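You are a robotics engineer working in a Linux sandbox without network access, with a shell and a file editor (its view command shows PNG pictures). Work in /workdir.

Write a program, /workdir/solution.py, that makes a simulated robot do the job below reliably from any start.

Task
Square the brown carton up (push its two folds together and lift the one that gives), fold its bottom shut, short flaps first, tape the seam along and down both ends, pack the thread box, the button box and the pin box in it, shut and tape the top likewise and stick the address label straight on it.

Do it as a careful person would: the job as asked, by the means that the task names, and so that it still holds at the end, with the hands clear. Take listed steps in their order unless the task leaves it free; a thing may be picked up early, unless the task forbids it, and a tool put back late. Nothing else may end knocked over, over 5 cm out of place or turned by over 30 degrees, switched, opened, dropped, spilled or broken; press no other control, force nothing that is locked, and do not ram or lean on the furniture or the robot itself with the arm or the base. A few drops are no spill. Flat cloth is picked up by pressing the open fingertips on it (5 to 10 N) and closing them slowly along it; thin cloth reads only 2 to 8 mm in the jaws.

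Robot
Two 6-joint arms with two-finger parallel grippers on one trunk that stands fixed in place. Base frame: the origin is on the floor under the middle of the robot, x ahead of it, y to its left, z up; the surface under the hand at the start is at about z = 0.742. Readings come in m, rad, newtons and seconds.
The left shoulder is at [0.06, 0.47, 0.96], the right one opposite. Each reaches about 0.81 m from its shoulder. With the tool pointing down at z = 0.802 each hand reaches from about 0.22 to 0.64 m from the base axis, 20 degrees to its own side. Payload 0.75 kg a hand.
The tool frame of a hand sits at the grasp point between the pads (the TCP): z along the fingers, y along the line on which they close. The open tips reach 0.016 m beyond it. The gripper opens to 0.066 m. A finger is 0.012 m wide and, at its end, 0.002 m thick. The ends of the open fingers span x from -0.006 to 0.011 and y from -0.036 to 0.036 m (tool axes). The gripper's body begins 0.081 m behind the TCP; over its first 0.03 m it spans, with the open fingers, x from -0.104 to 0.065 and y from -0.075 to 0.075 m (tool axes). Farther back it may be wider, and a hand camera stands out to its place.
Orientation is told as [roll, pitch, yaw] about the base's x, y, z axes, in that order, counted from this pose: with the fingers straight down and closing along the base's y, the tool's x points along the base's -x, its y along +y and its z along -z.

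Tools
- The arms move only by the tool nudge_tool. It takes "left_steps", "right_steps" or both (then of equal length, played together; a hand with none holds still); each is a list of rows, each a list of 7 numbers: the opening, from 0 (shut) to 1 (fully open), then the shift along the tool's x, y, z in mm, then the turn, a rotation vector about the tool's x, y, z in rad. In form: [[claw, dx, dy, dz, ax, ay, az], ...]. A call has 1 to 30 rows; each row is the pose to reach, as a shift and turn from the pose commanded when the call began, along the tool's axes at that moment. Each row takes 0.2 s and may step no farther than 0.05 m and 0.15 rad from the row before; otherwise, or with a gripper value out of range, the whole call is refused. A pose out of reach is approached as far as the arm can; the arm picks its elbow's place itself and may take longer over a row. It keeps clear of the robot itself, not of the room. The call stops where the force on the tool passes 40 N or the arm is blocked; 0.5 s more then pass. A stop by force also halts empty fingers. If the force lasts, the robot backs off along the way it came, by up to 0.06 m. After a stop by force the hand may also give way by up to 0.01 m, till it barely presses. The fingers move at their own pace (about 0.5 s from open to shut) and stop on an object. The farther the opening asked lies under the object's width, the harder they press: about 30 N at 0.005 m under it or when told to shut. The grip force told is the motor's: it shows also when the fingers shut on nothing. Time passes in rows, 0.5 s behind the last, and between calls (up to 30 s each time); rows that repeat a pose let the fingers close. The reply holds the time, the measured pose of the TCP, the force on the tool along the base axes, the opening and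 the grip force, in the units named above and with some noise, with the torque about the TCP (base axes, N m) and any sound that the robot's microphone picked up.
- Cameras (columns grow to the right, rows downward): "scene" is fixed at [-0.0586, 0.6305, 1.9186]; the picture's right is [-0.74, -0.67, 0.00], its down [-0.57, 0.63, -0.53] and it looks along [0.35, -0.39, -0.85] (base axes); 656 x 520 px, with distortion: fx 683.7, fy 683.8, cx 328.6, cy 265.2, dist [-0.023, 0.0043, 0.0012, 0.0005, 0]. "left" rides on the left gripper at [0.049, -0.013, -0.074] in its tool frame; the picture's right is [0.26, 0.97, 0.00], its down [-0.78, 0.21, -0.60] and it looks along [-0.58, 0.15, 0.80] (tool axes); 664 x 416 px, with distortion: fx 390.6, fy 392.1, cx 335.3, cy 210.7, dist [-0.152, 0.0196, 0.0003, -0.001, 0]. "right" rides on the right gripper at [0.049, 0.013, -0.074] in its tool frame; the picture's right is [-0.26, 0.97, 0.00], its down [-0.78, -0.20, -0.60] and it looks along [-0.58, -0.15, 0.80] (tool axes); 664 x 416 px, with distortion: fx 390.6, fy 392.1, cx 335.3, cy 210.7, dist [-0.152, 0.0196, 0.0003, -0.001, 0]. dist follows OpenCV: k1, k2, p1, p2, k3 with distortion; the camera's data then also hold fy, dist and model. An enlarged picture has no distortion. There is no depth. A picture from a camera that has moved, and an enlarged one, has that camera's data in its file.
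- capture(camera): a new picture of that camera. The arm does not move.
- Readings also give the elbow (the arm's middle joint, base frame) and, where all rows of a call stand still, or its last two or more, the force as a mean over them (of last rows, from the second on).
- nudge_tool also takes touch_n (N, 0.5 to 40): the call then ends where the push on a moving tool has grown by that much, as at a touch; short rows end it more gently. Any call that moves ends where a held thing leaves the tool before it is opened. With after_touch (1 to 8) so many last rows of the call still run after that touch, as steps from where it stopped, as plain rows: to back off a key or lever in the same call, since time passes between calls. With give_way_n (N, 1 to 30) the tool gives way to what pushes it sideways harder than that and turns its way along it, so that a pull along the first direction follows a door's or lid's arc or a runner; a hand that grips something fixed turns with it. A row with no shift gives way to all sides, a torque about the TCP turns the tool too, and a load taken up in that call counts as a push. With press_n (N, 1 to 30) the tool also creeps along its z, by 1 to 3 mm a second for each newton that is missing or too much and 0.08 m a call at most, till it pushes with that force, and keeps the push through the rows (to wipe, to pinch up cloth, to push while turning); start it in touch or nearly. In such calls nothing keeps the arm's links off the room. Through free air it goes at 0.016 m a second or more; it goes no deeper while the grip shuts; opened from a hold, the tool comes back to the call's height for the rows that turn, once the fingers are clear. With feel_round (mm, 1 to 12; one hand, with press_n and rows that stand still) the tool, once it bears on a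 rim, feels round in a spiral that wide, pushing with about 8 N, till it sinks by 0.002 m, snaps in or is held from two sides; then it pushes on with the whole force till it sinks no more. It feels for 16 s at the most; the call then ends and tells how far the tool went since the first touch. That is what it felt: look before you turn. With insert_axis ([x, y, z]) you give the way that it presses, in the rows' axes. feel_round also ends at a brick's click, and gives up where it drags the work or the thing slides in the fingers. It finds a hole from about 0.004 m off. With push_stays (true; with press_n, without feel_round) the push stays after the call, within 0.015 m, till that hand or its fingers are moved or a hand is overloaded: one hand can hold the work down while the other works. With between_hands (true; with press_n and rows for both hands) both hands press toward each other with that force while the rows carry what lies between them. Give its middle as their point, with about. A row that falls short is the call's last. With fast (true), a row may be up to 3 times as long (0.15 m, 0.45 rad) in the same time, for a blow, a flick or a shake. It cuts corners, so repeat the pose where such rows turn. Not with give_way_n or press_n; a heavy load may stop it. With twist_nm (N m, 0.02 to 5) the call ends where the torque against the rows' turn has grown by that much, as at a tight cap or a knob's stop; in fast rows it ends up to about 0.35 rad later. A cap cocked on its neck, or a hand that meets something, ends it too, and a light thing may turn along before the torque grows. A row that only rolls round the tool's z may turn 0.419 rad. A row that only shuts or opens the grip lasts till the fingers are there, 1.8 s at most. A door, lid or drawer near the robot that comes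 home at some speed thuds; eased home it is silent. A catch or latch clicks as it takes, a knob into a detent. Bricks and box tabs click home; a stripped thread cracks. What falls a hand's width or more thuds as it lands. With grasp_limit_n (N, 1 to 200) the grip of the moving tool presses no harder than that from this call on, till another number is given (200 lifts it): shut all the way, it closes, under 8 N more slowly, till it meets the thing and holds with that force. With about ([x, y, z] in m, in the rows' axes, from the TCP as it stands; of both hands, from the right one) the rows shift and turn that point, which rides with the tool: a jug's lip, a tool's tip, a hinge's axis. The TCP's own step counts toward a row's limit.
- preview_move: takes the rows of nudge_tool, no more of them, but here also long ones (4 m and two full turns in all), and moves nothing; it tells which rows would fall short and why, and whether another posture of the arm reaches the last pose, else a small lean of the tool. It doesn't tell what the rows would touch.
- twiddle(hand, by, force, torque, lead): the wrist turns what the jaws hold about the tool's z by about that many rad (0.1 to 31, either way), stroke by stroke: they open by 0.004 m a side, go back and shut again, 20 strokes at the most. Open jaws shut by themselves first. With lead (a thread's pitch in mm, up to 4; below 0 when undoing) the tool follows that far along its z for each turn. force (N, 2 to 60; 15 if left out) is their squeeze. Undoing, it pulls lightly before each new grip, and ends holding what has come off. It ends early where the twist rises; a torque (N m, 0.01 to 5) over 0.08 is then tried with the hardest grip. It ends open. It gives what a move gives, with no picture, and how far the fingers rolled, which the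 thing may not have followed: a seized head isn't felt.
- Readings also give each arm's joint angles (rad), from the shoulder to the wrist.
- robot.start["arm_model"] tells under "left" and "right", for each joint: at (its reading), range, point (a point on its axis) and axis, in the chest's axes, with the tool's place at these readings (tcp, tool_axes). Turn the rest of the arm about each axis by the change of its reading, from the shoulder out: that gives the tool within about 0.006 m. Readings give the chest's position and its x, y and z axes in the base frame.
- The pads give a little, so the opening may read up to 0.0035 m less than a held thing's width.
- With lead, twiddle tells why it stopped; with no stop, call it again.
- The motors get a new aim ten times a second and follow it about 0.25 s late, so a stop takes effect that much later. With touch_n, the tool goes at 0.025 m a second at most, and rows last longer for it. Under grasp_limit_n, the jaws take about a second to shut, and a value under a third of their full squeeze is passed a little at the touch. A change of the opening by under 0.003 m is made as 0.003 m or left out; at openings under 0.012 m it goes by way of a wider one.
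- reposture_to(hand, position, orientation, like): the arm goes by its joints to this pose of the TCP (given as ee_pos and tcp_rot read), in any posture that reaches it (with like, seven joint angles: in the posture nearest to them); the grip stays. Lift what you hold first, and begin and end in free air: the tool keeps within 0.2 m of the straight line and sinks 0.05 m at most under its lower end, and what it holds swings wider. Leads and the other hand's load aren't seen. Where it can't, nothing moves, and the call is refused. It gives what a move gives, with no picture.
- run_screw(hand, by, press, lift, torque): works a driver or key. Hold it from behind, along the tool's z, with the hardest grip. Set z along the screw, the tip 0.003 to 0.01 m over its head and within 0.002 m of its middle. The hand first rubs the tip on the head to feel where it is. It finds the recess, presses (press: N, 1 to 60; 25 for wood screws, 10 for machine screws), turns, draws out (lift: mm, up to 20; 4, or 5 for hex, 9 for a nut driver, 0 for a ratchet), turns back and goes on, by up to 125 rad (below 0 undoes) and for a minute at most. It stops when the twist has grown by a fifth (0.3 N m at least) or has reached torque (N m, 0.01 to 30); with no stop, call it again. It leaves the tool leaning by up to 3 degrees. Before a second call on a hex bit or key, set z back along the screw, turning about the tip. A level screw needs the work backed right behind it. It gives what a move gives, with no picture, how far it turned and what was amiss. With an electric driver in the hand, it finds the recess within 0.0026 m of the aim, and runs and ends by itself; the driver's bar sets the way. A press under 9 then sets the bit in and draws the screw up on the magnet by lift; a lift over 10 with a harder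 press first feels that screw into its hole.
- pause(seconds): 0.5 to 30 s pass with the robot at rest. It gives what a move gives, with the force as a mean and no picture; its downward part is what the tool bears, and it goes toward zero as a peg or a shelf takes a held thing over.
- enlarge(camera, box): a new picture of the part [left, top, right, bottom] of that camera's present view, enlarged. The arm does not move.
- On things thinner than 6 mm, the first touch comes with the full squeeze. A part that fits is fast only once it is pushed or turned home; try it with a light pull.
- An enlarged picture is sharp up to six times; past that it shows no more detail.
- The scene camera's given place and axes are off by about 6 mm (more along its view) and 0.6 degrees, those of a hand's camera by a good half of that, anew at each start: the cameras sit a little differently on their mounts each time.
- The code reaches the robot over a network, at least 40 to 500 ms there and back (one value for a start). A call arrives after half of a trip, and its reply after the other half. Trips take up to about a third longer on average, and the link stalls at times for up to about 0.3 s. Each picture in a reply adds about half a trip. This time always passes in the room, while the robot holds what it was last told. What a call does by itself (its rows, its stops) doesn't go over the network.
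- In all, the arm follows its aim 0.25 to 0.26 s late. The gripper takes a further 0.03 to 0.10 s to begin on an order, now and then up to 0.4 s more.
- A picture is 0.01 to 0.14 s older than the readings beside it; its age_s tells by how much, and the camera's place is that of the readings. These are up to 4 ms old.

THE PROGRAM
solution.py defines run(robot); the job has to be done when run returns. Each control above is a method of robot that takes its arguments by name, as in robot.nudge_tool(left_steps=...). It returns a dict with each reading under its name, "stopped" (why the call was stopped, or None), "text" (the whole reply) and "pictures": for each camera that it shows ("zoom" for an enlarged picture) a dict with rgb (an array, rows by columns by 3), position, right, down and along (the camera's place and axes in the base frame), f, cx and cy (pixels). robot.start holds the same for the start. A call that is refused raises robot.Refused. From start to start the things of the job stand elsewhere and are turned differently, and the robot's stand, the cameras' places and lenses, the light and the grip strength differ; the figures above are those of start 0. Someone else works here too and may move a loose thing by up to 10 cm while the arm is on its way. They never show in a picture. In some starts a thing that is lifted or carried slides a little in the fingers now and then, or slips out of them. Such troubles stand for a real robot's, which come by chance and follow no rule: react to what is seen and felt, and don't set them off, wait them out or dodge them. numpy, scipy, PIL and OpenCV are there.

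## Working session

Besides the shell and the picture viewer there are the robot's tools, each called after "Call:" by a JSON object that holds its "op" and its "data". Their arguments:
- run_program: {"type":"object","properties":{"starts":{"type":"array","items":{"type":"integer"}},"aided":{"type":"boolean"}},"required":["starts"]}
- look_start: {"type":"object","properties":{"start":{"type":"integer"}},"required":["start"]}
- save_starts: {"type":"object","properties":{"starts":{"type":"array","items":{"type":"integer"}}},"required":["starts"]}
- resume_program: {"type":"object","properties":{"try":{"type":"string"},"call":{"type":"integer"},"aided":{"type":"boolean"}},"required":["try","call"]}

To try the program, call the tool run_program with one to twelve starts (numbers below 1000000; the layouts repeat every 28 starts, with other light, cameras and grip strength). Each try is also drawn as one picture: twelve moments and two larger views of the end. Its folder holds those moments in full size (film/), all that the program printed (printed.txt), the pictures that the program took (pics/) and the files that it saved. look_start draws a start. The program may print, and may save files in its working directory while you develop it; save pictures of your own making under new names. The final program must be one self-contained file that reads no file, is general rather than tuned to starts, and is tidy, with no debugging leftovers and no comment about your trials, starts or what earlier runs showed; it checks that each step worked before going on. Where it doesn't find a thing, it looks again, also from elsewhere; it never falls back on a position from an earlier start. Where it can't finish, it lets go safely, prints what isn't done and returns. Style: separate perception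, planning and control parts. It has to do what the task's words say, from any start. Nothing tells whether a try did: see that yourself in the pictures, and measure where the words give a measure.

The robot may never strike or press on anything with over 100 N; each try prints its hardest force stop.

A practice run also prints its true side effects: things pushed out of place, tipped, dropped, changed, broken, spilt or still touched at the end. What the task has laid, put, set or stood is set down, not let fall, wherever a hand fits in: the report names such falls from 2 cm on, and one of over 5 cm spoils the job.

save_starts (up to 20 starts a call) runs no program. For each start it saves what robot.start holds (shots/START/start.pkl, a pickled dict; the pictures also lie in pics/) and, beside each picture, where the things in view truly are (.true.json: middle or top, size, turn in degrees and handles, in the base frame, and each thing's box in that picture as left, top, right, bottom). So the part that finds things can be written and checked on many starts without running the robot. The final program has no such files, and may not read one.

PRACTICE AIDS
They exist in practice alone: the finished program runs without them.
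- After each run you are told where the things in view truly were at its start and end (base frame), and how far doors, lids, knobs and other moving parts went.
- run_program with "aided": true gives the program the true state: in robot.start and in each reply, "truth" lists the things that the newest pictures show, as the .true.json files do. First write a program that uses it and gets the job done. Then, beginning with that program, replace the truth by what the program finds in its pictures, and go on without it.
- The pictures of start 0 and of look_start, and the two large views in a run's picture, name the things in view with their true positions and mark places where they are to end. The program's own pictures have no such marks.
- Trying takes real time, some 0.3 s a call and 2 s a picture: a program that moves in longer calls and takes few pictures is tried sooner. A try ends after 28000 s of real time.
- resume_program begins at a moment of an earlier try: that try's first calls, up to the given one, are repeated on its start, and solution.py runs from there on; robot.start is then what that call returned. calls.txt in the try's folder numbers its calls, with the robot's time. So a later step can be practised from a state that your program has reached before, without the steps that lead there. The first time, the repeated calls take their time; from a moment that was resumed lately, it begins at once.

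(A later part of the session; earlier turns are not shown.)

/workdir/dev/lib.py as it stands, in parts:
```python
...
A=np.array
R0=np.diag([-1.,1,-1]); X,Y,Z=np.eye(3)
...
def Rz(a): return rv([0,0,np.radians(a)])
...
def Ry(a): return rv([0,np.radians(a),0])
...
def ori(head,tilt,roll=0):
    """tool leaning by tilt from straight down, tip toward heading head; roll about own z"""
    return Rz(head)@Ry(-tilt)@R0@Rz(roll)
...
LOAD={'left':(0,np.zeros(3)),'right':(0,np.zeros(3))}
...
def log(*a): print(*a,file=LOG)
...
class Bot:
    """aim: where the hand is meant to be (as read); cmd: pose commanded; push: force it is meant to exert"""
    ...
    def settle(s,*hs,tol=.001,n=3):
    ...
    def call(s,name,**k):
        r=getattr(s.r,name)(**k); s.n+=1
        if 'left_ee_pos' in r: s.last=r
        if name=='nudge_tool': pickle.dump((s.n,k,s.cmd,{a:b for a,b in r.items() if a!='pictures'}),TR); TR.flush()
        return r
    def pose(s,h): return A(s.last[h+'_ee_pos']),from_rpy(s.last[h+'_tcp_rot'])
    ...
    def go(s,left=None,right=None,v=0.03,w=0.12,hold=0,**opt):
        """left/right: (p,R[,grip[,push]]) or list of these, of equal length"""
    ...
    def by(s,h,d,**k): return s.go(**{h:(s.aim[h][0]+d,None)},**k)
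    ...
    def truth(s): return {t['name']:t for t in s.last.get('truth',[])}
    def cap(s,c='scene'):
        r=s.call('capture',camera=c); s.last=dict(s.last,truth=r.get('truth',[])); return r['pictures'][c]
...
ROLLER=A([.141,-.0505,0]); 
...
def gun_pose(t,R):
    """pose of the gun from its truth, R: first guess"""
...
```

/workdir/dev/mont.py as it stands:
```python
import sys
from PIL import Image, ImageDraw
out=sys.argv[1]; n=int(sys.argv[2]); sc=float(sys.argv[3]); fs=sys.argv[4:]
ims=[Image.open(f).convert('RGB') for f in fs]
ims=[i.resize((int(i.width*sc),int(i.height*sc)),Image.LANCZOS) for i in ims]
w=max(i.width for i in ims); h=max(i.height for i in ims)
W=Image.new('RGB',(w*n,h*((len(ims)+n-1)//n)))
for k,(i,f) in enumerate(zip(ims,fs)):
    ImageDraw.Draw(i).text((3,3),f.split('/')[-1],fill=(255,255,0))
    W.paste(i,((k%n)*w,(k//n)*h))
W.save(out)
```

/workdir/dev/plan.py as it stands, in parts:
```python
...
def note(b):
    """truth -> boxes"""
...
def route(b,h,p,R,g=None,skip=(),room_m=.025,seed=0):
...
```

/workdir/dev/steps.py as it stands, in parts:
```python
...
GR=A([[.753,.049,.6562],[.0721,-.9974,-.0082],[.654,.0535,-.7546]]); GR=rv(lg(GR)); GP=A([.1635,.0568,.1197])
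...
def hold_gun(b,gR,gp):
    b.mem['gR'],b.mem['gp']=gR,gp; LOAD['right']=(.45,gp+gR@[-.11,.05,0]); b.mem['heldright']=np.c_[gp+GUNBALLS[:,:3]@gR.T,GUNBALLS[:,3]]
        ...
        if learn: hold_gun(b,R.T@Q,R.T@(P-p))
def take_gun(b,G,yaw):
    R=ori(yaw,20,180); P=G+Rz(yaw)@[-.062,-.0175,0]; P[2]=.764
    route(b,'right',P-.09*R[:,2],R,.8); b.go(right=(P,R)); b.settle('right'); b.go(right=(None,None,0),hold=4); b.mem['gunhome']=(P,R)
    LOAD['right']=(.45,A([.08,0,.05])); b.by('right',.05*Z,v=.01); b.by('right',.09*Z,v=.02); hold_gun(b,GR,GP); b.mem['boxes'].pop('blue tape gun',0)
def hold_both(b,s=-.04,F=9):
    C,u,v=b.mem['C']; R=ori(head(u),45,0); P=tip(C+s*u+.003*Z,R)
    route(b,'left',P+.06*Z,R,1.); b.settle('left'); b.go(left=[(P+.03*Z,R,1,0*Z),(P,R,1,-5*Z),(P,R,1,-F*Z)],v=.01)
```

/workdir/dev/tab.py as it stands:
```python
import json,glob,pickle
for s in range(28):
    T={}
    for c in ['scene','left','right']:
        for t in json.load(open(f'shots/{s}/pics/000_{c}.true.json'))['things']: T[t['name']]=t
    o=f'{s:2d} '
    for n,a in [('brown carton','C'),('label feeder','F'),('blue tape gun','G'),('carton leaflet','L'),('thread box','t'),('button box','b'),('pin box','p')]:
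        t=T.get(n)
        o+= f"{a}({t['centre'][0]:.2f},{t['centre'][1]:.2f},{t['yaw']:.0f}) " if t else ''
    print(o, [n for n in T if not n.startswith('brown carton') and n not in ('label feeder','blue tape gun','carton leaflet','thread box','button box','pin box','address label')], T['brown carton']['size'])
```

```bash
cd /workdir; cat dev/L dev/V dev/T dev/fake.py; ls runs/024_start15 runs/024_start15/pics | head -50; cat runs/024_start15/log.txt | cut -c1-260 | head -40
```

```text
#!/bin/bash
R=$(ls -d /workdir/runs/* | tail -1); echo $R; cut -c1-${1:-260} $R/log.txt
#!/bin/bash
# V cols scale [glob-suffix] : montage of last run's pictures
R=$(ls -d /workdir/runs/* | tail -1); python3 /workdir/dev/mont.py /workdir/view/a.png $1 $2 $(ls $R/pics/*.png | grep -v '/000_' | grep -E "${3:-.}" | tail -${4:-12})
#!/usr/bin/env python3
import pickle,sys,glob
h,a,b=sys.argv[1],int(sys.argv[2]),int(sys.argv[3]); f=open(sorted(glob.glob('/workdir/runs/*'))[-1]+'/trace.pkl','rb')
while True:
    try: n,k,c,r=pickle.load(f)
    except EOFError: break
    if a<=n<=b: print(n,len(k.get(h+'_steps',[])),r['time_s'],r[h+'_ee_pos'],r[h+'_tcp_rot'],r[h+'_contact_force'],r[h+'_grip_width'],r[h+'_finger_force'],[(t['centre'],t['yaw'],t['tilt']) for t in r.get('truth',[]) if len(sys.argv)>4 and sys.argv[4] in t['name']],r['stopped'] or '')
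"""dry run: python3 dev/fake.py START  (no physics but the table)"""
import sys,os,pickle,json,runpy
os.makedirs('/tmp/fake',exist_ok=True); os.chdir('/tmp/fake')
for f in ('log.txt','trace.pkl'):
    if os.path.exists(f): os.remove(f)
sys.path.insert(0,'/workdir/dev')
from lib import *
import lib
class Robot:
    class Refused(Exception): pass
    def __init__(s,n):
        s.start=pickle.load(open(f'/workdir/shots/{n}/start.pkl','rb')); s.T=json.load(open(f'/workdir/shots/{n}/pics/000_scene.true.json'))['things']
        s.T+=[dict(name='blue tape gun',centre=[.583,-.398,.769],yaw=109.,tilt=0,handles=[])]*(n==15); s.start['truth']=s.T; s.r=dict(s.start); s.cmd={h:(A(s.r[h+'_ee_pos']),R0) for h in SH}
        s.q={h:ik(h,*s.cmd[h]) for h in SH}
    def _set(s,h,p,R,g=None):
        q=ik(h,p,R,s.q[h])
        if q is None: return
        s.q[h]=q; p,R=fk(h,q+grav(h,q)/KP); p[2]=max(p[2],.742-.016*R[2,2]); q=ik(h,p,R,q)
        if q is None: return
        s.r[h+'_ee_pos']=list(p); s.r[h+'_tcp_rot']=list(to_rpy(R)); s.r[h+'_joint angles']=list(np.insert(q*(A([-1,1,1,-1,1,-1]) if h=='left' else 1),2,0))
        if g is not None: s.r[h+'_grip_width']=.066*g
    def _out(s): return dict(s.r,text='',stopped=None,pictures={})
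    def nudge_tool(s,left_steps=None,right_steps=None,**k):
        for h,rows in (('left',left_steps),('right',right_steps)):
            if rows:
                p,R=s.cmd[h]
                for w in rows: s.cmd[h]=(p+R@A(w[1:4])/1000,R@rv(w[4:])); s._set(h,*s.cmd[h],w[0])
        return s._out()
    def reposture_to(s,hand,position,orientation,**k):
        s.cmd[hand]=(A(position),from_rpy(orientation)); s.q[hand]=ik(hand,*s.cmd[hand]); s._set(hand,*s.cmd[hand]); return s._out()
    def pause(s,**k): return s._out()
    def capture(s,camera): return dict(s._out(),pictures=s.start['pictures'])
    def enlarge(s,camera,box): return dict(s._out(),pictures={'zoom':s.start['pictures'][camera]})
_i=Bot.__init__
def _init(s,robot,state=None):
    _i(s,robot,state)
    if state:
        for h in SH: robot.cmd[h]=s.cmd[h]; robot.q[h]=ik(h,*s.aim[h]); robot._set(h,*s.cmd[h],s.grip[h])
        s.last=robot._out()
        fn=os.path.join(os.path.dirname(state),os.path.basename(state)[:-4]+'.truth')
        if os.path.exists(fn): robot.r['truth']=pickle.load(open(fn,'rb'))
Bot.__init__=_init
runpy.run_path('/workdir/solution.py')['run'](Robot(int(sys.argv[1]) if len(sys.argv)>1 else 15)); print('dry run ok')
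runs/024_start15:
calls.txt
film
film.png
gun.pkl
log.txt
pics
printed.txt
solution.py
trace.pkl

runs/024_start15/pics:
000_left.json
000_left.png
000_right.json
000_right.png
000_scene.json
000_scene.png
006_right.json
006_right.png
011_scene.json
011_scene.png
012_right.json
012_right.png
014_scene.json
014_scene.png
016_scene.json
016_scene.png
018_scene.json
018_scene.png
020_scene.json
020_scene.png
021_zoom.json
021_zoom.png
025_scene.json
025_scene.png
026_zoom.json
026_zoom.png
[10] at r p[ 0.6173 -0.4498  0.7622] e[-2  1 -2] r[0 1 0] F[ 1 -1 -5] g53 | 
      {'centre': [0.583, -0.398, 0.769], 'yaw': 109.0, 'tilt': 0, 'handles': [[0.63, -0.481, 0.769]]} 0.2 [-0.13, -0.18, 0.01]
[13] shut r p[ 0.6177 -0.4498  0.7632] e[-2  1 -1] r[0 0 0] F[12  0 -1] g22 | 
      {'centre': [0.584, -0.397, 0.769], 'yaw': 106.0, 'tilt': 0, 'handles': [[0.627, -0.482, 0.769]]} 31.5 [-0.12, 0.03, 0.13]
[15] up r p[ 0.6186 -0.4489  0.8109] e[-1  2 -3] r[0 0 0] F[ 10  -1 -10] g22 | 
      {'centre': [0.585, -0.394, 0.803], 'yaw': 105.0, 'tilt': 14, 'handles': [[0.626, -0.477, 0.826]]} 32.0 [-0.13, -0.38, -0.03]
[17] up r p[ 0.6186 -0.4496  0.9073] e[-1  1 -7] r[0 1 0] F[-4  1 -8] g22 | 
      {'centre': [0.585, -0.395, 0.885], 'yaw': 105.0, 'tilt': 29, 'handles': [[0.623, -0.47, 0.93]]} 32.0 [-0.32, -0.38, -0.07]
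[19] down r p[ 0.6168 -0.4489  0.8809] e[-3  2 -3] r[0 0 0] F[31 -3 -6] g22 | 
      {'centre': [0.584, -0.395, 0.859], 'yaw': 105.0, 'tilt': 29, 'handles': [[0.622, -0.469, 0.904]]} 31.9 [-0.18, -0.01, 0.1]
[23] vert r p[ 0.5296 -0.1111  1.0596] e[-1  3 -4] r[1 2 0] F[13  8 -7] g22 | 
      {'centre': [0.547, -0.107, 1.003], 'yaw': 44.0, 'tilt': 112, 'handles': [[0.505, -0.124, 1.086]]} 31.8 [-0.01, 0.19, -0.24]
[ 0.513  0.265  1.665 -1.635 -0.426  1.26 ]
CKPT gun call 24
```

View /workdir/start0/pics/000_scene.png

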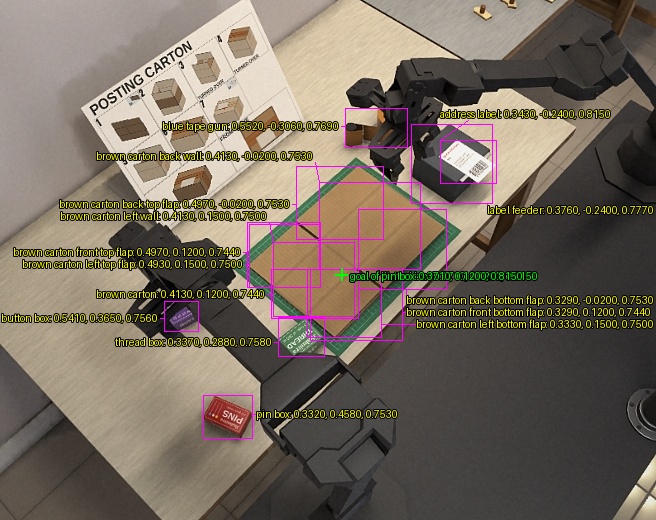

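```bash
cd /workdir; python3 dev/mont.py view/a.png 2 1 runs/024_start15/pics/006_right.png runs/024_start15/pics/012_right.png runs/024_start15/pics/021_zoom.png runs/024_start15/pics/026_zoom.png
```

```text
(no output)
```

View /workdir/view/a.png

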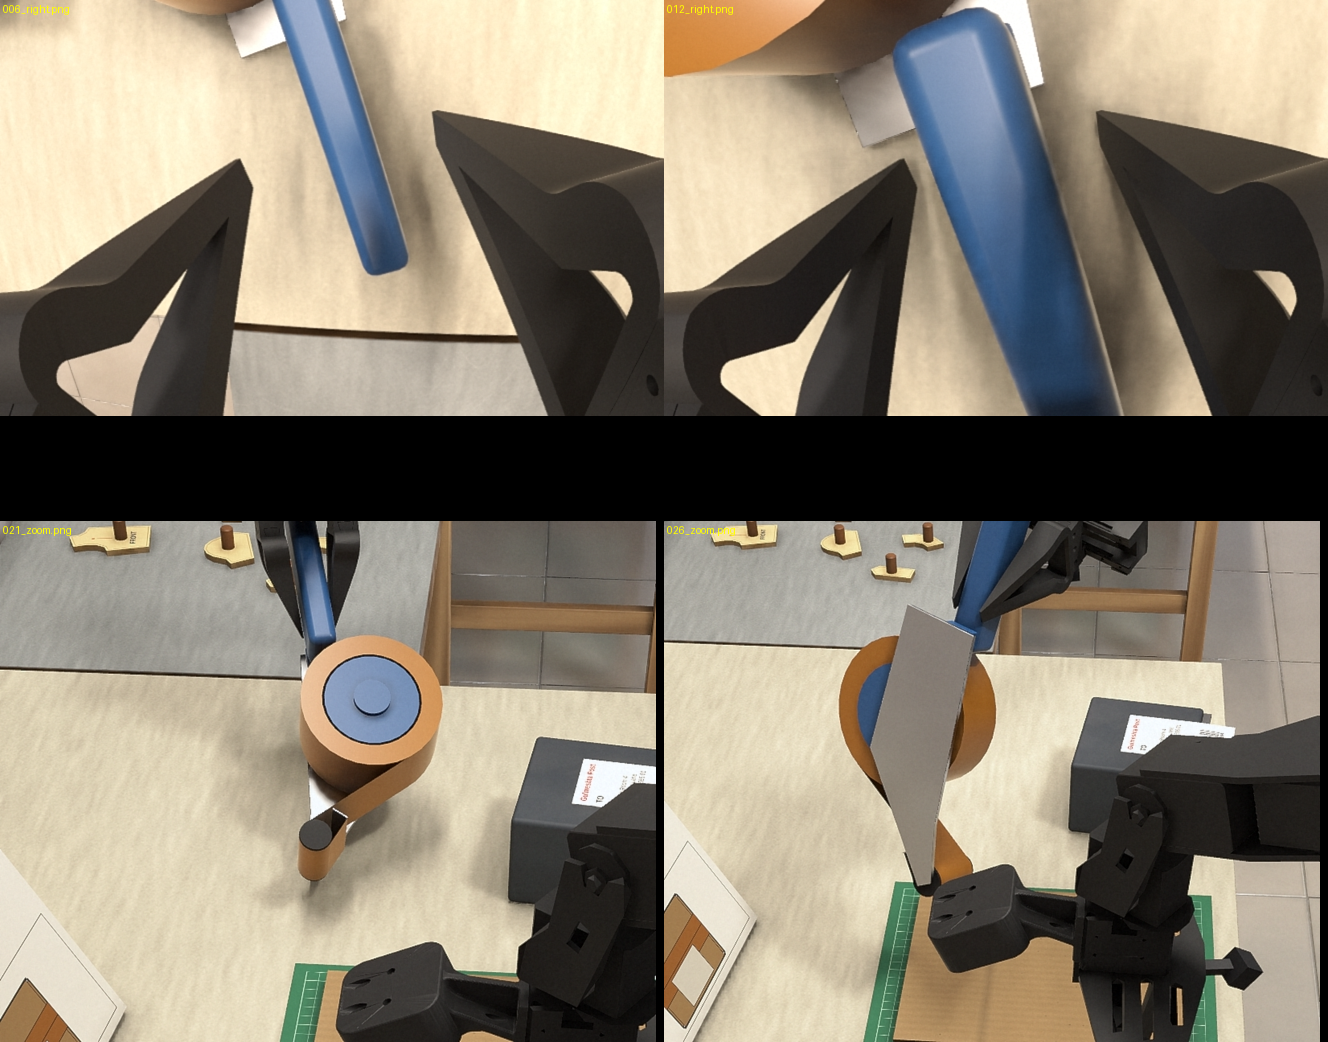

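```bash
cd /workdir; cut -c1-250 runs/037_start15/log.txt | head; python3 - <<'E'
import pickle
f=open('/workdir/runs/037_start15/trace.pkl','rb')
while True:
    try: n,k,c,r=pickle.load(f)
    except EOFError: break
    h='right'
    if n<182: print(n,len(k.get(h+'_steps',[])),r['time_s'],r[h+'_ee_pos'],r[h+'_tcp_rot'],r[h+'_contact_force'],r[h+'_grip_width'],r[h+'_finger_force'],[(t['centre'],t['yaw'],t['tilt']) for t in r.get('truth',[]) if 'gun' in t['name']],r['stopped'] or '')
E
python3 dev/tab.py | cut -c1-220
```

```text
   ! 176 ['stopped in row 5 (right hand): the held thing left the tool; the commanded pose is now the measured one']
[186] ready l p[0.3764 0.003  0.928 ] e[-5 -4  5] r[-1  0  0] F[-2  2 13] g66 | r p[ 0.5872 -0.1055  1.0969] e[ 0  2 -1] r[0 0 0] F[10  5  0] g0 | 
       Kbf=90 Ktf=2 fbf=86 ftf=1 lbf=90 lw=89 rbf=90 rw=89 ([0.385, -0.08, 0.861], -33.0, 90)
[190] near l p[0.3764 0.003  0.928 ] e[-5 -4  5] r[-1  0  0] F[ 0  0 12] g66 | r p[ 0.5661 -0.0928  1.0721] e[-1  0  0] r[0 1 0] F[9 6 1] g0 | 
       Kbf=90 Ktf=2 fbf=86 ftf=1 lbf=90 lw=89 rbf=90 rw=89 ([0.385, -0.08, 0.861], -33.0, 90)
CKPT near call 190
[193] wall l p[0.3764 0.0031 0.928 ] e[-5 -4  5] r[-1  0  0] F[-1  0 14] g66 | r p[ 0.531  -0.061   1.0709] e[-19  21  -2] r[1 1 2] F[12  9  0] g0 | 
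       Kbf=90 Ktf=2 fbf=86 ftf=1 lbf=90 lw=89 rbf=90 rw=89 ([0.385, -0.08, 0.861], -33.0, 90)
[197] up l p[0.3765 0.0031 0.928 ] e[-4 -4  5] r[-1  0  0] F[-2  0 13] g66 | r p[ 0.5294 -0.0617  1.0965] e[-21  20  -1] r[0 0 2] F[-2 -2 -6] g0 | 
       Kbf=90 Ktf=2 fbf=86 ftf=1 lbf=90 lw=89 rbf=90 rw=89 ([0.385, -0.08, 0.861], -33.0, 90)
167 0 204.1 [0.3907, -0.0754, 1.0059] [0.613, 0.0, -0.55] [2.6, 2.8, -4.0] 0.0059 0.0 [] 
168 16 208.1 [0.6106, -0.2522, 0.9446] [0.349, 0.136, -0.925] [-17.0, -5.8, -2.8] 0.0528 0.0 [([0.583, -0.398, 0.769], 109.0, 0)] 
169 15 211.7 [0.6299, -0.4789, 0.8498] [0.009, 0.353, -1.238] [-19.6, 2.3, 1.0] 0.0528 0.1 [([0.583, -0.398, 0.769], 109.0, 0)] 
170 3 212.8 [0.6211, -0.4442, 0.7664] [0.009, 0.358, -1.23] [-6.1, 0.8, 3.0] 0.0528 0.0 [([0.583, -0.398, 0.769], 109.0, 0)] 
171 1 213.6 [0.6193, -0.4482, 0.7601] [-0.007, 0.347, -1.255] [5.6, 0.0, 2.3] 0.0528 0.1 [([0.583, -0.398, 0.769], 109.0, 0)] 
172 1 214.4 [0.6204, -0.4533, 0.7649] [0.002, 0.356, -1.237] [-1.2, 0.0, -3.4] 0.0528 0.1 [([0.583, -0.398, 0.769], 109.0, 0)] 
173 1 215.2 [0.6205, -0.4516, 0.7629] [0.0, 0.346, -1.244] [25.0, -2.6, -6.1] 0.0528 0.1 [([0.583, -0.398, 0.769], 109.0, 0)] 
174 5 217.0 [0.6196, -0.4522, 0.7629] [0.0, 0.342, -1.243] [23.2, -1.5, -0.4] 0.0218 31.4 [([0.585, -0.397, 0.769], 107.0, 0)] 
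175 5 218.5 [0.618, -0.4512, 0.8092] [-0.009, 0.351, -1.244] [5.2, 0.7, -10.3] 0.0218 31.8 [([0.584, -0.393, 0.801], 105.0, 13)] 
176 5 220.7 [0.6184, -0.4495, 0.9003] [-0.004, 0.359, -1.246] [-9.4, 0.7, -0.8] 0.0 26.3 [([0.634, -0.396, 0.769], 116.0, 0)] stopped in row 5 (right hand): the held thing left the tool; the commanded pose is now the measured one
177 19 225.2 [0.5877, -0.1111, 1.1086] [-0.292, -0.852, 1.202] [11.2, 5.2, 2.0] 0.0 25.7 [] 
178 0 228.5 [0.5875, -0.1111, 1.1098] [-0.291, -0.854, 1.204] [10.3, 5.3, 0.5] 0.0 25.7 [] 
179 0 229.3 [0.5874, -0.1111, 1.11] [-0.293, -0.853, 1.204] [10.1, 6.4, 1.1] 0.0 25.7 [] 
180 0 230.1 [0.5874, -0.1111, 1.1103] [-0.293, -0.855, 1.204] [8.7, 5.7, 0.0] 0.0 25.4 [] 
181 0 232.1 [0.5871, -0.1113, 1.1111] [-0.295, -0.855, 1.206] [8.6, 5.3, 0.7] 0.0 25.7 [] 
 0 C(0.41,0.12,-90) F(0.38,-0.24,-90) G(0.55,-0.31,93) t(0.34,0.29,83) b(0.54,0.36,-105) p(0.33,0.46,19)  [] [0.2, 0.096, 0.004]
 1 C(0.38,0.12,-104) F(0.38,-0.21,-103) G(0.56,-0.27,83) t(0.33,0.54,128) b(0.42,0.38,-155) p(0.55,0.36,-104)  [] [0.2, 0.096, 0.004]
 2 C(0.42,0.04,-80) F(0.35,-0.29,-110) G(0.59,-0.37,73) t(0.34,0.32,-84) b(0.55,0.29,119) p(0.45,0.33,-145)  [] [0.2, 0.096, 0.004]
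 3 C(0.39,0.11,-76) F(0.35,-0.25,-89) G(0.55,-0.36,97) t(0.34,0.30,171) b(0.58,0.30,-103) p(0.36,0.40,62)  [] [0.2, 0.096, 0.004]
 4 C(0.47,0.04,-82) t(0.49,0.40,72) b(0.47,0.24,97) p(0.61,0.31,127)  [] [0.2, 0.096, 0.004]
 5 C(0.47,0.10,-90) F(0.38,-0.27,-70) t(0.36,0.42,-123) b(0.52,0.37,-177) p(0.36,0.30,126)  [] [0.2, 0.096, 0.004]
 6 C(0.41,0.17,-90) F(0.38,-0.19,-90) t(0.37,0.40,104) b(0.54,0.32,-49) p(0.31,0.53,-128)  [] [0.2, 0.096, 0.004]
 7 C(0.47,0.11,-94) F(0.49,-0.24,-69) t(0.41,0.34,65) b(0.62,0.41,104) p(0.52,0.32,-51)  [] [0.2, 0.096, 0.004]
 8 C(0.50,0.09,-96) F(0.44,-0.27,-83) t(0.40,0.34,79) b(0.62,0.38,168) p(0.56,0.30,-179)  [] [0.2, 0.096, 0.004]
 9 C(0.41,0.12,-90) t(0.35,0.34,-160) b(0.54,0.32,105) p(0.45,0.44,-121)  [] [0.2, 0.096, 0.004]
10 C(0.37,0.14,-18) F(0.34,-0.23,-88) t(0.39,0.38,1) b(0.54,0.38,-103) p(0.30,0.49,-93)  [] [0.2, 0.096, 0.004]
11 C(0.42,0.10,-102) F(0.35,-0.26,-114) t(0.33,0.37,-145) b(0.55,0.34,-131) p(0.44,0.34,-115)  [] [0.2, 0.096, 0.004]
12 C(0.30,0.06,-84) F(0.34,-0.33,-87) L(0.73,0.05,-78) t(0.39,0.27,-172) b(0.34,0.38,145) p(0.51,0.28,97)  [] [0.2, 0.096, 0.004]
13 C(0.40,0.15,2) F(0.37,-0.21,-117) t(0.38,0.37,-45) b(0.61,0.35,-111) p(0.41,0.52,100)  [] [0.2, 0.096, 0.004]
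14 C(0.43,0.20,-111) F(0.34,-0.17,-89) t(0.33,0.44,5) b(0.52,0.50,72) p(0.42,0.56,-161)  [] [0.2, 0.096, 0.004]
15 C(0.46,0.07,-90) F(0.39,-0.33,-98) t(0.41,0.30,-29) b(0.64,0.26,-46) p(0.38,0.45,-121)  [] [0.2, 0.096, 0.004]
16 C(0.43,0.17,-93) F(0.38,-0.20,-96) t(0.30,0.38,69) b(0.30,0.49,-89) p(0.43,0.39,-114)  [] [0.2, 0.096, 0.004]
17 C(0.42,0.21,-97) F(0.35,-0.19,-106) G(0.61,-0.23,107) t(0.35,0.42,0) b(0.46,0.40,-73) p(0.42,0.55,112)  [] [0.2, 0.096, 0.004]
18 C(0.42,0.08,-54) F(0.34,-0.28,-78) t(0.51,0.44,28) b(0.38,0.29,-117) p(0.38,0.43,41)  [] [0.2, 0.096, 0.004]
19 C(0.39,0.09,-95) t(0.51,0.37,-41) b(0.34,0.32,-120) p(0.31,0.44,114)  [] [0.2, 0.096, 0.004]
20 C(0.43,0.07,-111) F(0.36,-0.25,-119) L(0.77,0.18,-94) t(0.41,0.32,95) b(0.53,0.34,-68) p(0.46,0.45,63)  [] [0.2, 0.096, 0.004]
21 C(0.46,0.11,-89) t(0.60,0.34,9) b(0.49,0.41,-100) p(0.42,0.32,-156)  [] [0.2, 0.096, 0.004]
22 C(0.39,0.09,-84) F(0.36,-0.29,-104) G(0.56,-0.31,95) t(0.33,0.35,-16) b(0.61,0.26,-163) p(0.46,0.35,-94)  [] [0.2, 0.096, 0.004]
23 C(0.41,0.07,-90) F(0.38,-0.29,-90) G(0.55,-0.36,93) t(0.34,0.25,-3) b(0.47,0.34,122) p(0.37,0.34,-129)  [] [0.2, 0.096, 0.004]
24 C(0.47,0.08,-95) F(0.45,-0.24,-86) t(0.46,0.34,-37) b(0.51,0.44,-15) p(0.68,0.29,172)  [] [0.2, 0.096, 0.004]
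25 C(0.46,0.03,-95) F(0.40,-0.31,-74) t(0.39,0.35,-7) b(0.60,0.26,-153) p(0.47,0.25,-164)  [] [0.2, 0.096, 0.004]
26 C(0.44,0.05,-75) F(0.35,-0.31,-102) t(0.35,0.29,9) b(0.55,0.34,33) p(0.47,0.24,-168)  [] [0.2, 0.096, 0.004]
27 C(0.38,0.12,8) F(0.39,-0.25,-81) G(0.58,-0.29,103) t(0.44,0.40,-102) b(0.54,0.40,-161) p(0.29,0.45,-80)  [] [0.2, 0.096, 0.004]
```

```bash
cd /workdir; cat > solution.py <<'E'
import sys; sys.path.insert(0,'/workdir/dev')
from steps import *
def run(robot):
    b=Bot(robot); b.go(left=([.4,.25,.95],R0),right=([.4,-.25,1.0],R0)); b.cap(); note(b)
    def gun(tag):
        t=b.truth().get('blue tape gun')
        if not t: b.cap(); t=b.truth().get('blue tape gun')
        if not t: log(tag,'not seen'); return
        p,R=b.pose('right'); P,Q=gun_pose(t,Rz(t['yaw'])@Ry(t['tilt']))
        log(tag,'z %.3f'%p[2],'tilt',t['tilt'],'yaw',t['yaw'],'tcp in gun',((Q.T@(p-P)+ROLLER)*1000).round(),'w %.1f'%(b.last['right_grip_width']*1000),b.last['right_wrist_torque']); return t
    for g,tilt in ((-.048,26),(-.062,20),(-.044,20),(-.055,26)):
        b.cap(); t=b.truth()['blue tape gun']; G=A(t['centre']); yaw=t['yaw']; log('---',g,tilt,G,yaw)
        R=ori(yaw,tilt,180); P=G+Rz(yaw)@[g,-.0175,0]; P[2]=.764
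        route(b,'right',P+.07*Z,R,.6); b.go(right=(P+.02*Z,R)); b.settle('right'); b.go(right=(P,R),v=.01); gun('at'); b.go(right=(None,None,0),hold=4); gun('shut')
        LOAD['right']=(.45,A([.05,0,.03]))
        for z in (.03,.06,.09,.12,.15): b.go(right=(P+z*Z,R),v=.005); gun('up')
        b.call('pause',seconds=20); gun('20 s')
        b.go(right=(P+.09*Z,R),v=.01); b.go(right=(P,R),v=.005); gun('down'); LOAD['right']=(0,np.zeros(3)); b.go(right=(P,R,.6),hold=3); b.go(right=[(P+.07*Z,R),(A([.45,-.4,.95]),R)])
E
python3 dev/fake.py 15 2>&1 | tail -3
```

```text
    c=A(t['centre']); h=A(t['handles'][0])-c
                          ~~~~~~~~~~~~^^^
IndexError: list index out of range
```

```bash
cd /workdir; sed -i "s/tilt=0,handles=\[\])\]/tilt=0,size=[.3,.12,.054],handles=[[0.63,-0.481,0.769]])]/" dev/fake.py; python3 dev/fake.py 15 2>&1 | tail -3
```

```text
dry run ok
```

Call:
{"op": "run_program", "data": {"starts": [15], "aided": true}}

```text
start 15: the program ran to its end; ended at 206 s after 76 calls; force stops 0; side effects: none; picture: runs/039_start15/film.png
truly, at the start (base frame, m): brown carton middle [0.463, 0.07, 0.744], turned -90.0 degrees; thread box middle [0.415, 0.301, 0.757], turned -29.0 degrees; brown carton inside top [0.421, 0.07, 0.815], turned -90.0 degrees; button box middle [0.637, 0.262, 0.756], turned -46.0 degrees; pin box middle [0.379, 0.451, 0.753], turned -121.0 degrees; address label middle [0.354, -0.325, 0.815], turned -98.0 degrees; brown carton back bottom flap middle [0.378, -0.07, 0.753], turned to 0.0 degrees (shut 90.0, open 0.0); brown carton left bottom flap middle [0.383, 0.1, 0.75], turned to 0.0 degrees (shut 90.0, open 0.0); brown carton front bottom flap middle [0.379, 0.07, 0.744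], turned to 0.0 degrees (shut 90.0, open 0.0); brown carton back wall middle [0.462, -0.07, 0.753], turned to 178.0 degrees (shut 90.0, open 0.0); brown carton left wall middle [0.463, 0.1, 0.75], turned to 2.0 degrees (shut 90.0, open 0.0); brown carton left top flap middle [0.543, 0.099, 0.75], turned to 0.0 degrees (shut 90.0, open 0.0); brown carton back top flap middle [0.546, -0.071, 0.753], turned to 0.0 degrees (shut 90.0, open 0.0); brown carton front top flap middle [0.547, 0.069, 0.744], turned to 0.0 degrees (shut 90.0, open 0.0); label feeder middle [0.386, -0.329, 0.777], turned -98.0 degrees
truly, at the end (base frame, m): brown carton middle [0.463, 0.07, 0.744], turned -90.0 degrees; thread box middle [0.415, 0.301, 0.757], turned -29.0 degrees; brown carton inside top [0.421, 0.07, 0.815], turned -90.0 degrees; button box middle [0.637, 0.262, 0.756], turned -46.0 degrees; pin box middle [0.379, 0.451, 0.753], turned -121.0 degrees; address label middle [0.354, -0.325, 0.815], turned -98.0 degrees; label feeder middle [0.386, -0.329, 0.777], turned -98.0 degrees; blue tape gun middle [0.603, -0.394, 0.769], turned 93.0 degrees; brown carton left bottom flap middle [0.383, 0.1, 0.75], turned to 0.0 degrees (shut 90.0, open 0.0); brown carton left wall middle [0.463, 0.1, 0.75], turned to 2.0 degrees (shut 90.0, open 0.0); brown carton front bottom flap middle [0.379, 0.07, 0.744], turned to 0.0 degrees (shut 90.0, open 0.0); brown carton left top flap middle [0.543, 0.099, 0.75], turned to 0.0 degrees (shut 90.0, open 0.0); brown carton front top flap middle [0.547, 0.069, 0.744], turned to 0.0 degrees (shut 90.0, open 0.0); brown carton back bottom flap middle [0.378, -0.07, 0.753], turned to 0.0 degrees (shut 90.0, open 0.0); brown carton back wall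 middle [0.462, -0.07, 0.753], turned to 178.0 degrees (shut 90.0, open 0.0); brown carton back top flap middle [0.546, -0.071, 0.753], turned to 0.0 degrees (shut 90.0, open 0.0)
truly, parts that move: brown carton back bottom flap turns from 90 (shut) to 0 (open) degrees: 0 at the start, 0 to 0 on the way, 0 at the end; brown carton left bottom flap turns from 90 (shut) to 0 (open) degrees: 0 at the start, 0 to 0 on the way, 0 at the end; brown carton front bottom flap turns from 90 (shut) to 0 (open) degrees: 0 at the start, 0 to 0 on the way, 0 at the end; brown carton back wall turns from 90 (shut) to 0 (open) degrees: 178 at the start, 178 to 178 on the way, 178 at the end; brown carton left wall turns from 90 (shut) to 0 (open) degrees: 2 at the start, 2 to 2 on the way, 2 at the end; brown carton left top flap turns from 90 (shut) to 0 (open) degrees: 0 at the start, 0 to 0 on the way, 0 at the end; brown carton back top flap turns from 90 (shut) to 0 (open) degrees: 0 at the start, 0 to 0 on the way, 0 at the end; brown carton front top flap turns from 90 (shut) to 0 (open) degrees: 0 at the start, 0 to 0 on the way, 0 at the end
```

```bash
cd /workdir; dev/L 160
```

```text
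/workdir/runs/039_start15
--- -0.048 26 [ 0.583 -0.398  0.769] 109.0
at z 0.762 tilt 0 yaw 109.0 tcp in gun [-47. -16.  -7.] w 40.0 [0.03, 0.19, 0.07]
shut z 0.762 tilt 0 yaw 107.0 tcp in gun [-48. -18.  -7.] w 22.0 [-0.05, 0.29, 0.22]
up z 0.787 tilt 8 yaw 105.0 tcp in gun [-49. -18.  -8.] w 22.0 [-0.19, -0.4, -0.09]
up z 0.819 tilt 18 yaw 105.0 tcp in gun [-51. -18. -11.] w 21.8 [-0.16, -0.32, -0.05]
up z 0.850 tilt 22 yaw 105.0 tcp in gun [-52. -18. -12.] w 21.8 [-0.28, -0.36, -0.11]
up z 0.877 tilt 22 yaw 105.0 tcp in gun [-52. -18. -12.] w 21.8 [-0.38, -0.37, -0.1]
up z 0.910 tilt 22 yaw 105.0 tcp in gun [-52. -19. -12.] w 21.8 [-0.42, -0.32, -0.04]
20 s z 0.908 tilt 22 yaw 105.0 tcp in gun [-52. -19. -12.] w 21.8 [-0.21, -0.07, 0.06]
down z 0.765 tilt 1 yaw 105.0 tcp in gun [-48. -18.  -7.] w 22.0 [0.18, 0.05, 0.06]
--- -0.062 20 [ 0.587 -0.399  0.769] 105.0
at z 0.760 tilt 0 yaw 105.0 tcp in gun [-62. -16.  -9.] w 39.8 [-0.07, 0.22, 0.1]
shut z 0.759 tilt 0 yaw 105.0 tcp in gun [-63. -17.  -9.] w 21.8 [-0.08, 0.21, 0.18]
up z 0.787 tilt 8 yaw 102.0 tcp in gun [-63. -18. -10.] w 21.6 [-0.19, -0.35, -0.03]
up z 0.816 tilt 17 yaw 101.0 tcp in gun [-64. -18. -12.] w 21.6 [-0.18, -0.43, -0.09]
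up z 0.847 tilt 27 yaw 101.0 tcp in gun [-65. -19. -14.] w 21.6 [-0.17, -0.38, -0.09]
up z 0.875 tilt 27 yaw 101.0 tcp in gun [-64. -19. -14.] w 21.6 [-0.38, -0.36, -0.03]
up z 0.901 tilt 26 yaw 101.0 tcp in gun [-65. -19. -14.] w 21.6 [-0.49, -0.35, -0.04]
20 s z 0.905 tilt 26 yaw 101.0 tcp in gun [-65. -18. -14.] w 21.6 [-0.38, -0.16, 0.0]
down z 0.764 tilt 3 yaw 100.0 tcp in gun [-63. -19.  -9.] w 21.8 [0.06, 0.31, 0.05]
--- -0.044 20 [ 0.593 -0.397  0.769] 100.0
at z 0.760 tilt 0 yaw 100.0 tcp in gun [-44. -15.  -9.] w 39.8 [0.02, 0.33, 0.09]
shut z 0.760 tilt 0 yaw 98.0 tcp in gun [-45. -18.  -9.] w 22.0 [-0.04, 0.3, 0.22]
up z 0.784 tilt 6 yaw 96.0 tcp in gun [-45. -18. -11.] w 21.8 [-0.33, -0.29, -0.01]
up z 0.816 tilt 6 yaw 96.0 tcp in gun [-45. -18. -10.] w 21.8 [-0.19, -0.36, -0.06]
up z 0.845 tilt 6 yaw 96.0 tcp in gun [-46. -18. -10.] w 21.8 [-0.22, -0.35, -0.09]
up z 0.875 tilt 7 yaw 96.0 tcp in gun [-46. -18. -11.] w 21.8 [-0.19, -0.22, 0.0]
up z 0.906 tilt 7 yaw 96.0 tcp in gun [-46. -17. -10.] w 21.8 [-0.2, -0.35, -0.05]
20 s z 0.914 tilt 7 yaw 96.0 tcp in gun [-46. -17. -11.] w 21.8 [-0.22, -0.16, 0.03]
down z 0.764 tilt 2 yaw 97.0 tcp in gun [-44. -18.  -9.] w 22.0 [0.2, 0.09, 0.18]
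--- -0.055 26 [ 0.596 -0.395  0.769] 97.0
at z 0.768 tilt 0 yaw 97.0 tcp in gun [-54. -20.  -1.] w 39.8 [-0.07, 0.24, 0.11]
shut z 0.768 tilt 0 yaw 95.0 tcp in gun [-54. -18.  -1.] w 21.8 [-0.08, 0.16, 0.15]
up z 0.791 tilt 7 yaw 93.0 tcp in gun [-56. -18.  -2.] w 21.8 [-0.21, -0.35, -0.1]
up z 0.821 tilt 16 yaw 93.0 tcp in gun [-57. -18.  -3.] w 21.8 [-0.24, -0.33, -0.09]
up z 0.853 tilt 26 yaw 93.0 tcp in gun [-58. -17.  -5.] w 21.8 [-0.2, -0.34, -0.09]
up z 0.881 tilt 26 yaw 93.0 tcp in gun [-58. -18.  -5.] w 21.8 [-0.21, -0.33, -0.1]
up z 0.913 tilt 26 yaw 93.0 tcp in gun [-59. -17.  -5.] w 21.8 [-0.23, -0.31, -0.06]
20 s z 0.920 tilt 27 yaw 93.0 tcp in gun [-58. -18.  -5.] w 21.8 [-0.27, -0.19, 0.01]
down z 0.770 tilt 1 yaw 93.0 tcp in gun [-53. -17.  -0.] w 21.8 [0.14, 0.17, 0.17]
```

```bash
cd /workdir
python3 - <<'E'
import re
s=open('/workdir/dev/steps.py').read()
a=s.index('def take_gun'); e=s.index('def hold_both')
s=s[:a]+'''def take_gun(b,G,yaw):
    R=ori(yaw,24,180); P=G+Rz(yaw)@[-.052,-.0175,0]; P[2]=.762
    route(b,'right',P+.07*Z,R,.6); b.go(right=(P+.02*Z,R)); b.settle('right'); b.go(right=(P,R),v=.01); b.go(right=(None,None,0),hold=4); b.mem['gunhome']=(P,R)
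    LOAD['right']=(.45,A([.05,0,.03])); b.by('right',.15*Z,v=.005); hold_gun(b,GR,GP-.01*GR[:,0]); b.mem['boxes'].pop('blue tape gun',0)
'''+s[e:]
open('/workdir/dev/steps.py','w').write(s)
E
cp runs/037_start15/solution.py solution.py; python3 dev/fake.py 15 2>&1 | tail -3
```

```text
dry run ok
```

Call:
{"op": "resume_program", "data": {"try": "036_start15", "call": 165, "aided": true}}

```text
start 15: the program ran to its end; ended at 253 s after 40 calls; force stops 0; side effects: pc carton back bottom is still touched; pc carton front bottom is still touched; pc gun is still touched; picture: runs/040_start15/film.png
truly, at the start (base frame, m): brown carton middle [0.463, 0.07, 0.744], turned -90.0 degrees; thread box middle [0.415, 0.301, 0.757], turned -29.0 degrees; brown carton inside top [0.421, 0.07, 0.815], turned -90.0 degrees; button box middle [0.637, 0.262, 0.756], turned -46.0 degrees; pin box middle [0.379, 0.451, 0.753], turned -121.0 degrees; address label middle [0.354, -0.325, 0.815], turned -98.0 degrees; brown carton back bottom flap middle [0.378, -0.07, 0.753], turned to 0.0 degrees (shut 90.0, open 0.0); brown carton left bottom flap middle [0.383, 0.1, 0.75], turned to 0.0 degrees (shut 90.0, open 0.0); brown carton front bottom flap middle [0.379, 0.07, 0.744], turned to 0.0 degrees (shut 90.0, open 0.0); brown carton back wall middle [0.462, -0.07, 0.753], turned to 178.0 degrees (shut 90.0, open 0.0); brown carton left wall middle [0.463, 0.1, 0.75], turned to 2.0 degrees (shut 90.0, open 0.0); brown carton left top flap middle [0.543, 0.099, 0.75], turned to 0.0 degrees (shut 90.0, open 0.0); brown carton back top flap middle [0.546, -0.071, 0.753], turned to 0.0 degrees (shut 90.0, open 0.0); brown carton front top flap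 middle [0.547, 0.069, 0.744], turned to 0.0 degrees (shut 90.0, open 0.0); label feeder middle [0.386, -0.329, 0.777], turned -98.0 degrees
truly, at the end (base frame, m): brown carton middle [0.385, -0.08, 0.861], turned -33.0 degrees; thread box middle [0.413, 0.309, 0.757], turned -27.0 degrees; brown carton inside top [0.423, -0.02, 0.903], turned -33.0 degrees; button box middle [0.637, 0.262, 0.756], turned -46.0 degrees; pin box middle [0.379, 0.451, 0.753], turned -121.0 degrees; address label middle [0.354, -0.325, 0.815], turned -98.0 degrees; brown carton left bottom flap middle [0.368, 0.015, 0.905], turned to 90.0 degrees (shut 90.0, open 0.0); brown carton front bottom flap middle [0.404, -0.05, 0.911], turned to 86.5 degrees (shut 90.0, open 0.0); brown carton back bottom flap middle [0.445, 0.01, 0.909], turned to 90.3 degrees (shut 90.0, open 0.0); brown carton left wall middle [0.339, 0.035, 0.861], turned to 89.2 degrees (shut 90.0, open 0.0); blue tape gun middle [0.527, -0.094, 1.066], turned -37.0 degrees; brown carton back wall middle [0.464, 0.04, 0.861], turned to 90.8 degrees (shut 90.0, open 0.0); brown carton right bottom flap middle [0.48, -0.056, 0.905], turned to 90.0 degrees (shut 90.0, open 0.0); brown carton left top flap middle [0.339, 0.035, 0.781], turned to 0.0 degrees (shut 90.0, open 0.0); brown carton right wall middle [0.51, -0.075, 0.861], turned to 89.2 degrees (shut 90.0, open 0.0); brown carton back top flap middle [0.463, 0.039, 0.777], turned to 1.8 degrees (shut 90.0, open 0.0)
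truly, parts that move: brown carton back bottom flap turns from 90 (shut) to 0 (open) degrees: 0 at the start, 0 to 90.3 on the way, 90.3 at the end; brown carton left bottom flap turns from 90 (shut) to 0 (open) degrees: 0 at the start, 0 to 90 on the way, 90 at the end; brown carton front bottom flap turns from 90 (shut) to 0 (open) degrees: 0 at the start, 0 to 86.5 on the way, 86.5 at the end; brown carton back wall turns from 90 (shut) to 0 (open) degrees: 178 at the start, 90.8 to 178 on the way, 90.8 at the end; brown carton left wall turns from 90 (shut) to 0 (open) degrees: 2 at the start, 2 to 89.2 on the way, 89.2 at the end; brown carton left top flap turns from 90 (shut) to 0 (open) degrees: 0 at the start, 0 to 0 on the way, 0 at the end; brown carton back top flap turns from 90 (shut) to 0 (open) degrees: 0 at the start, 0 to 1.8 on the way, 1.8 at the end; brown carton front top flap turns from 90 (shut) to 0 (open) degrees: 0 at the start, 0 to 1.5 on the way, 1.1 at the end
```

```bash
cd /workdir; dev/L 200; dev/V 3 .8 'zoom|left'
```

```text
/workdir/runs/040_start15
[185] ready l p[0.3784 0.0032 0.9285] e[-3 -4  5] r[-1  0  0] F[ 1 -5 13] g66 | r p[ 0.5879 -0.1077  1.088 ] e[0 0 1] r[0 0 0] F[ 9  6 -6] g22 | 
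       Kbf=90 fbf=85 ftf=1 lbf=90 lw=89 rbf=90 rw=89 ([0.385, -0.08, 0.861], -33.0, 90)
      roller uvz [177.  54. -12.] inhand [ 3. 13.  3.] axis [ -1. -13.] beta 82.0 []
[190] near l p[0.3783 0.0037 0.9282] e[-3 -3  5] r[-1  0  0] F[ 0 -3 13] g66 | r p[ 0.5551 -0.0968  1.0568] e[ 0  2 -1] r[0 0 0] F[15 11  2] g22 | 
       Kbf=90 fbf=86 ftf=1 lbf=90 lw=89 rbf=90 rw=89 ([0.385, -0.08, 0.861], -33.0, 90)
      roller uvz [132.   1. -48.] inhand [-1.  0. -0.] axis [ 1. -0.] beta 86.0 []
CKPT near call 190
[193] wall l p[0.3783 0.0038 0.9281] e[-3 -3  5] r[-1  0  0] F[ 1 -2 14] g66 | r p[ 0.5367 -0.0833  1.0529] e[-2  4 -7] r[-1  0  1] F[16  7 -3] g22 | 
       Kbf=90 fbf=86 ftf=1 lbf=90 lw=89 rbf=90 rw=89 ([0.385, -0.08, 0.861], -33.0, 90)
      roller uvz [114.   2. -52.] inhand [1. 0. 1.] axis [-0.  0.] beta 84.0 []
[197] up l p[0.3783 0.0039 0.928 ] e[-3 -3  5] r[-1  0  0] F[ 0 -4 14] g66 | r p[ 0.5332 -0.0832  1.0842] e[-6  4  0] r[-1 -1  2] F[-12 -13 -12] g22 | 
       Kbf=90 fbf=86 ftf=1 lbf=90 lw=89 rbf=90 rw=89 ([0.385, -0.08, 0.861], -33.0, 90)
      roller uvz [116.   0. -20.] inhand [0. 0. 1.] axis [2. 0.] beta 83.0 []
   ! 199 ['heard: rip']
[200] edge l p[0.3784 0.004  0.928 ] e[-3 -3  5] r[-1  0  0] F[ 0 -3 13] g66 | r p[ 0.5315 -0.0854  1.109 ] e[  5  -6 -10] r[-1  0  0] F[19 13  4] g22 | 
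       Kbf=90 fbf=86 ftf=1 lbf=90 lw=89 rbf=90 rw=89 ([0.385, -0.08, 0.861], -33.0, 90)
      roller uvz [112.  -6.   4.] inhand [1. 0. 1.] axis [-1.  1.] beta 84.0 []
[203] top l p[0.3784 0.0041 0.928 ] e[-3 -3  5] r[-1  0  0] F[ 0 -1 12] g66 | r p[ 0.5096 -0.0754  1.1127] e[ 25 -23  -7] r[-3 -3  0] F[22 10  7] g22 | 
       Kbf=90 fbf=86 ftf=1 lbf=90 lw=89 rbf=90 rw=89 ([0.385, -0.08, 0.861], -33.0, 90)
      roller uvz [108.  -9.   7.] inhand [ 1. -0.  3.] axis [-1.  1.] beta 78.0 []
CKPT top call 205
```

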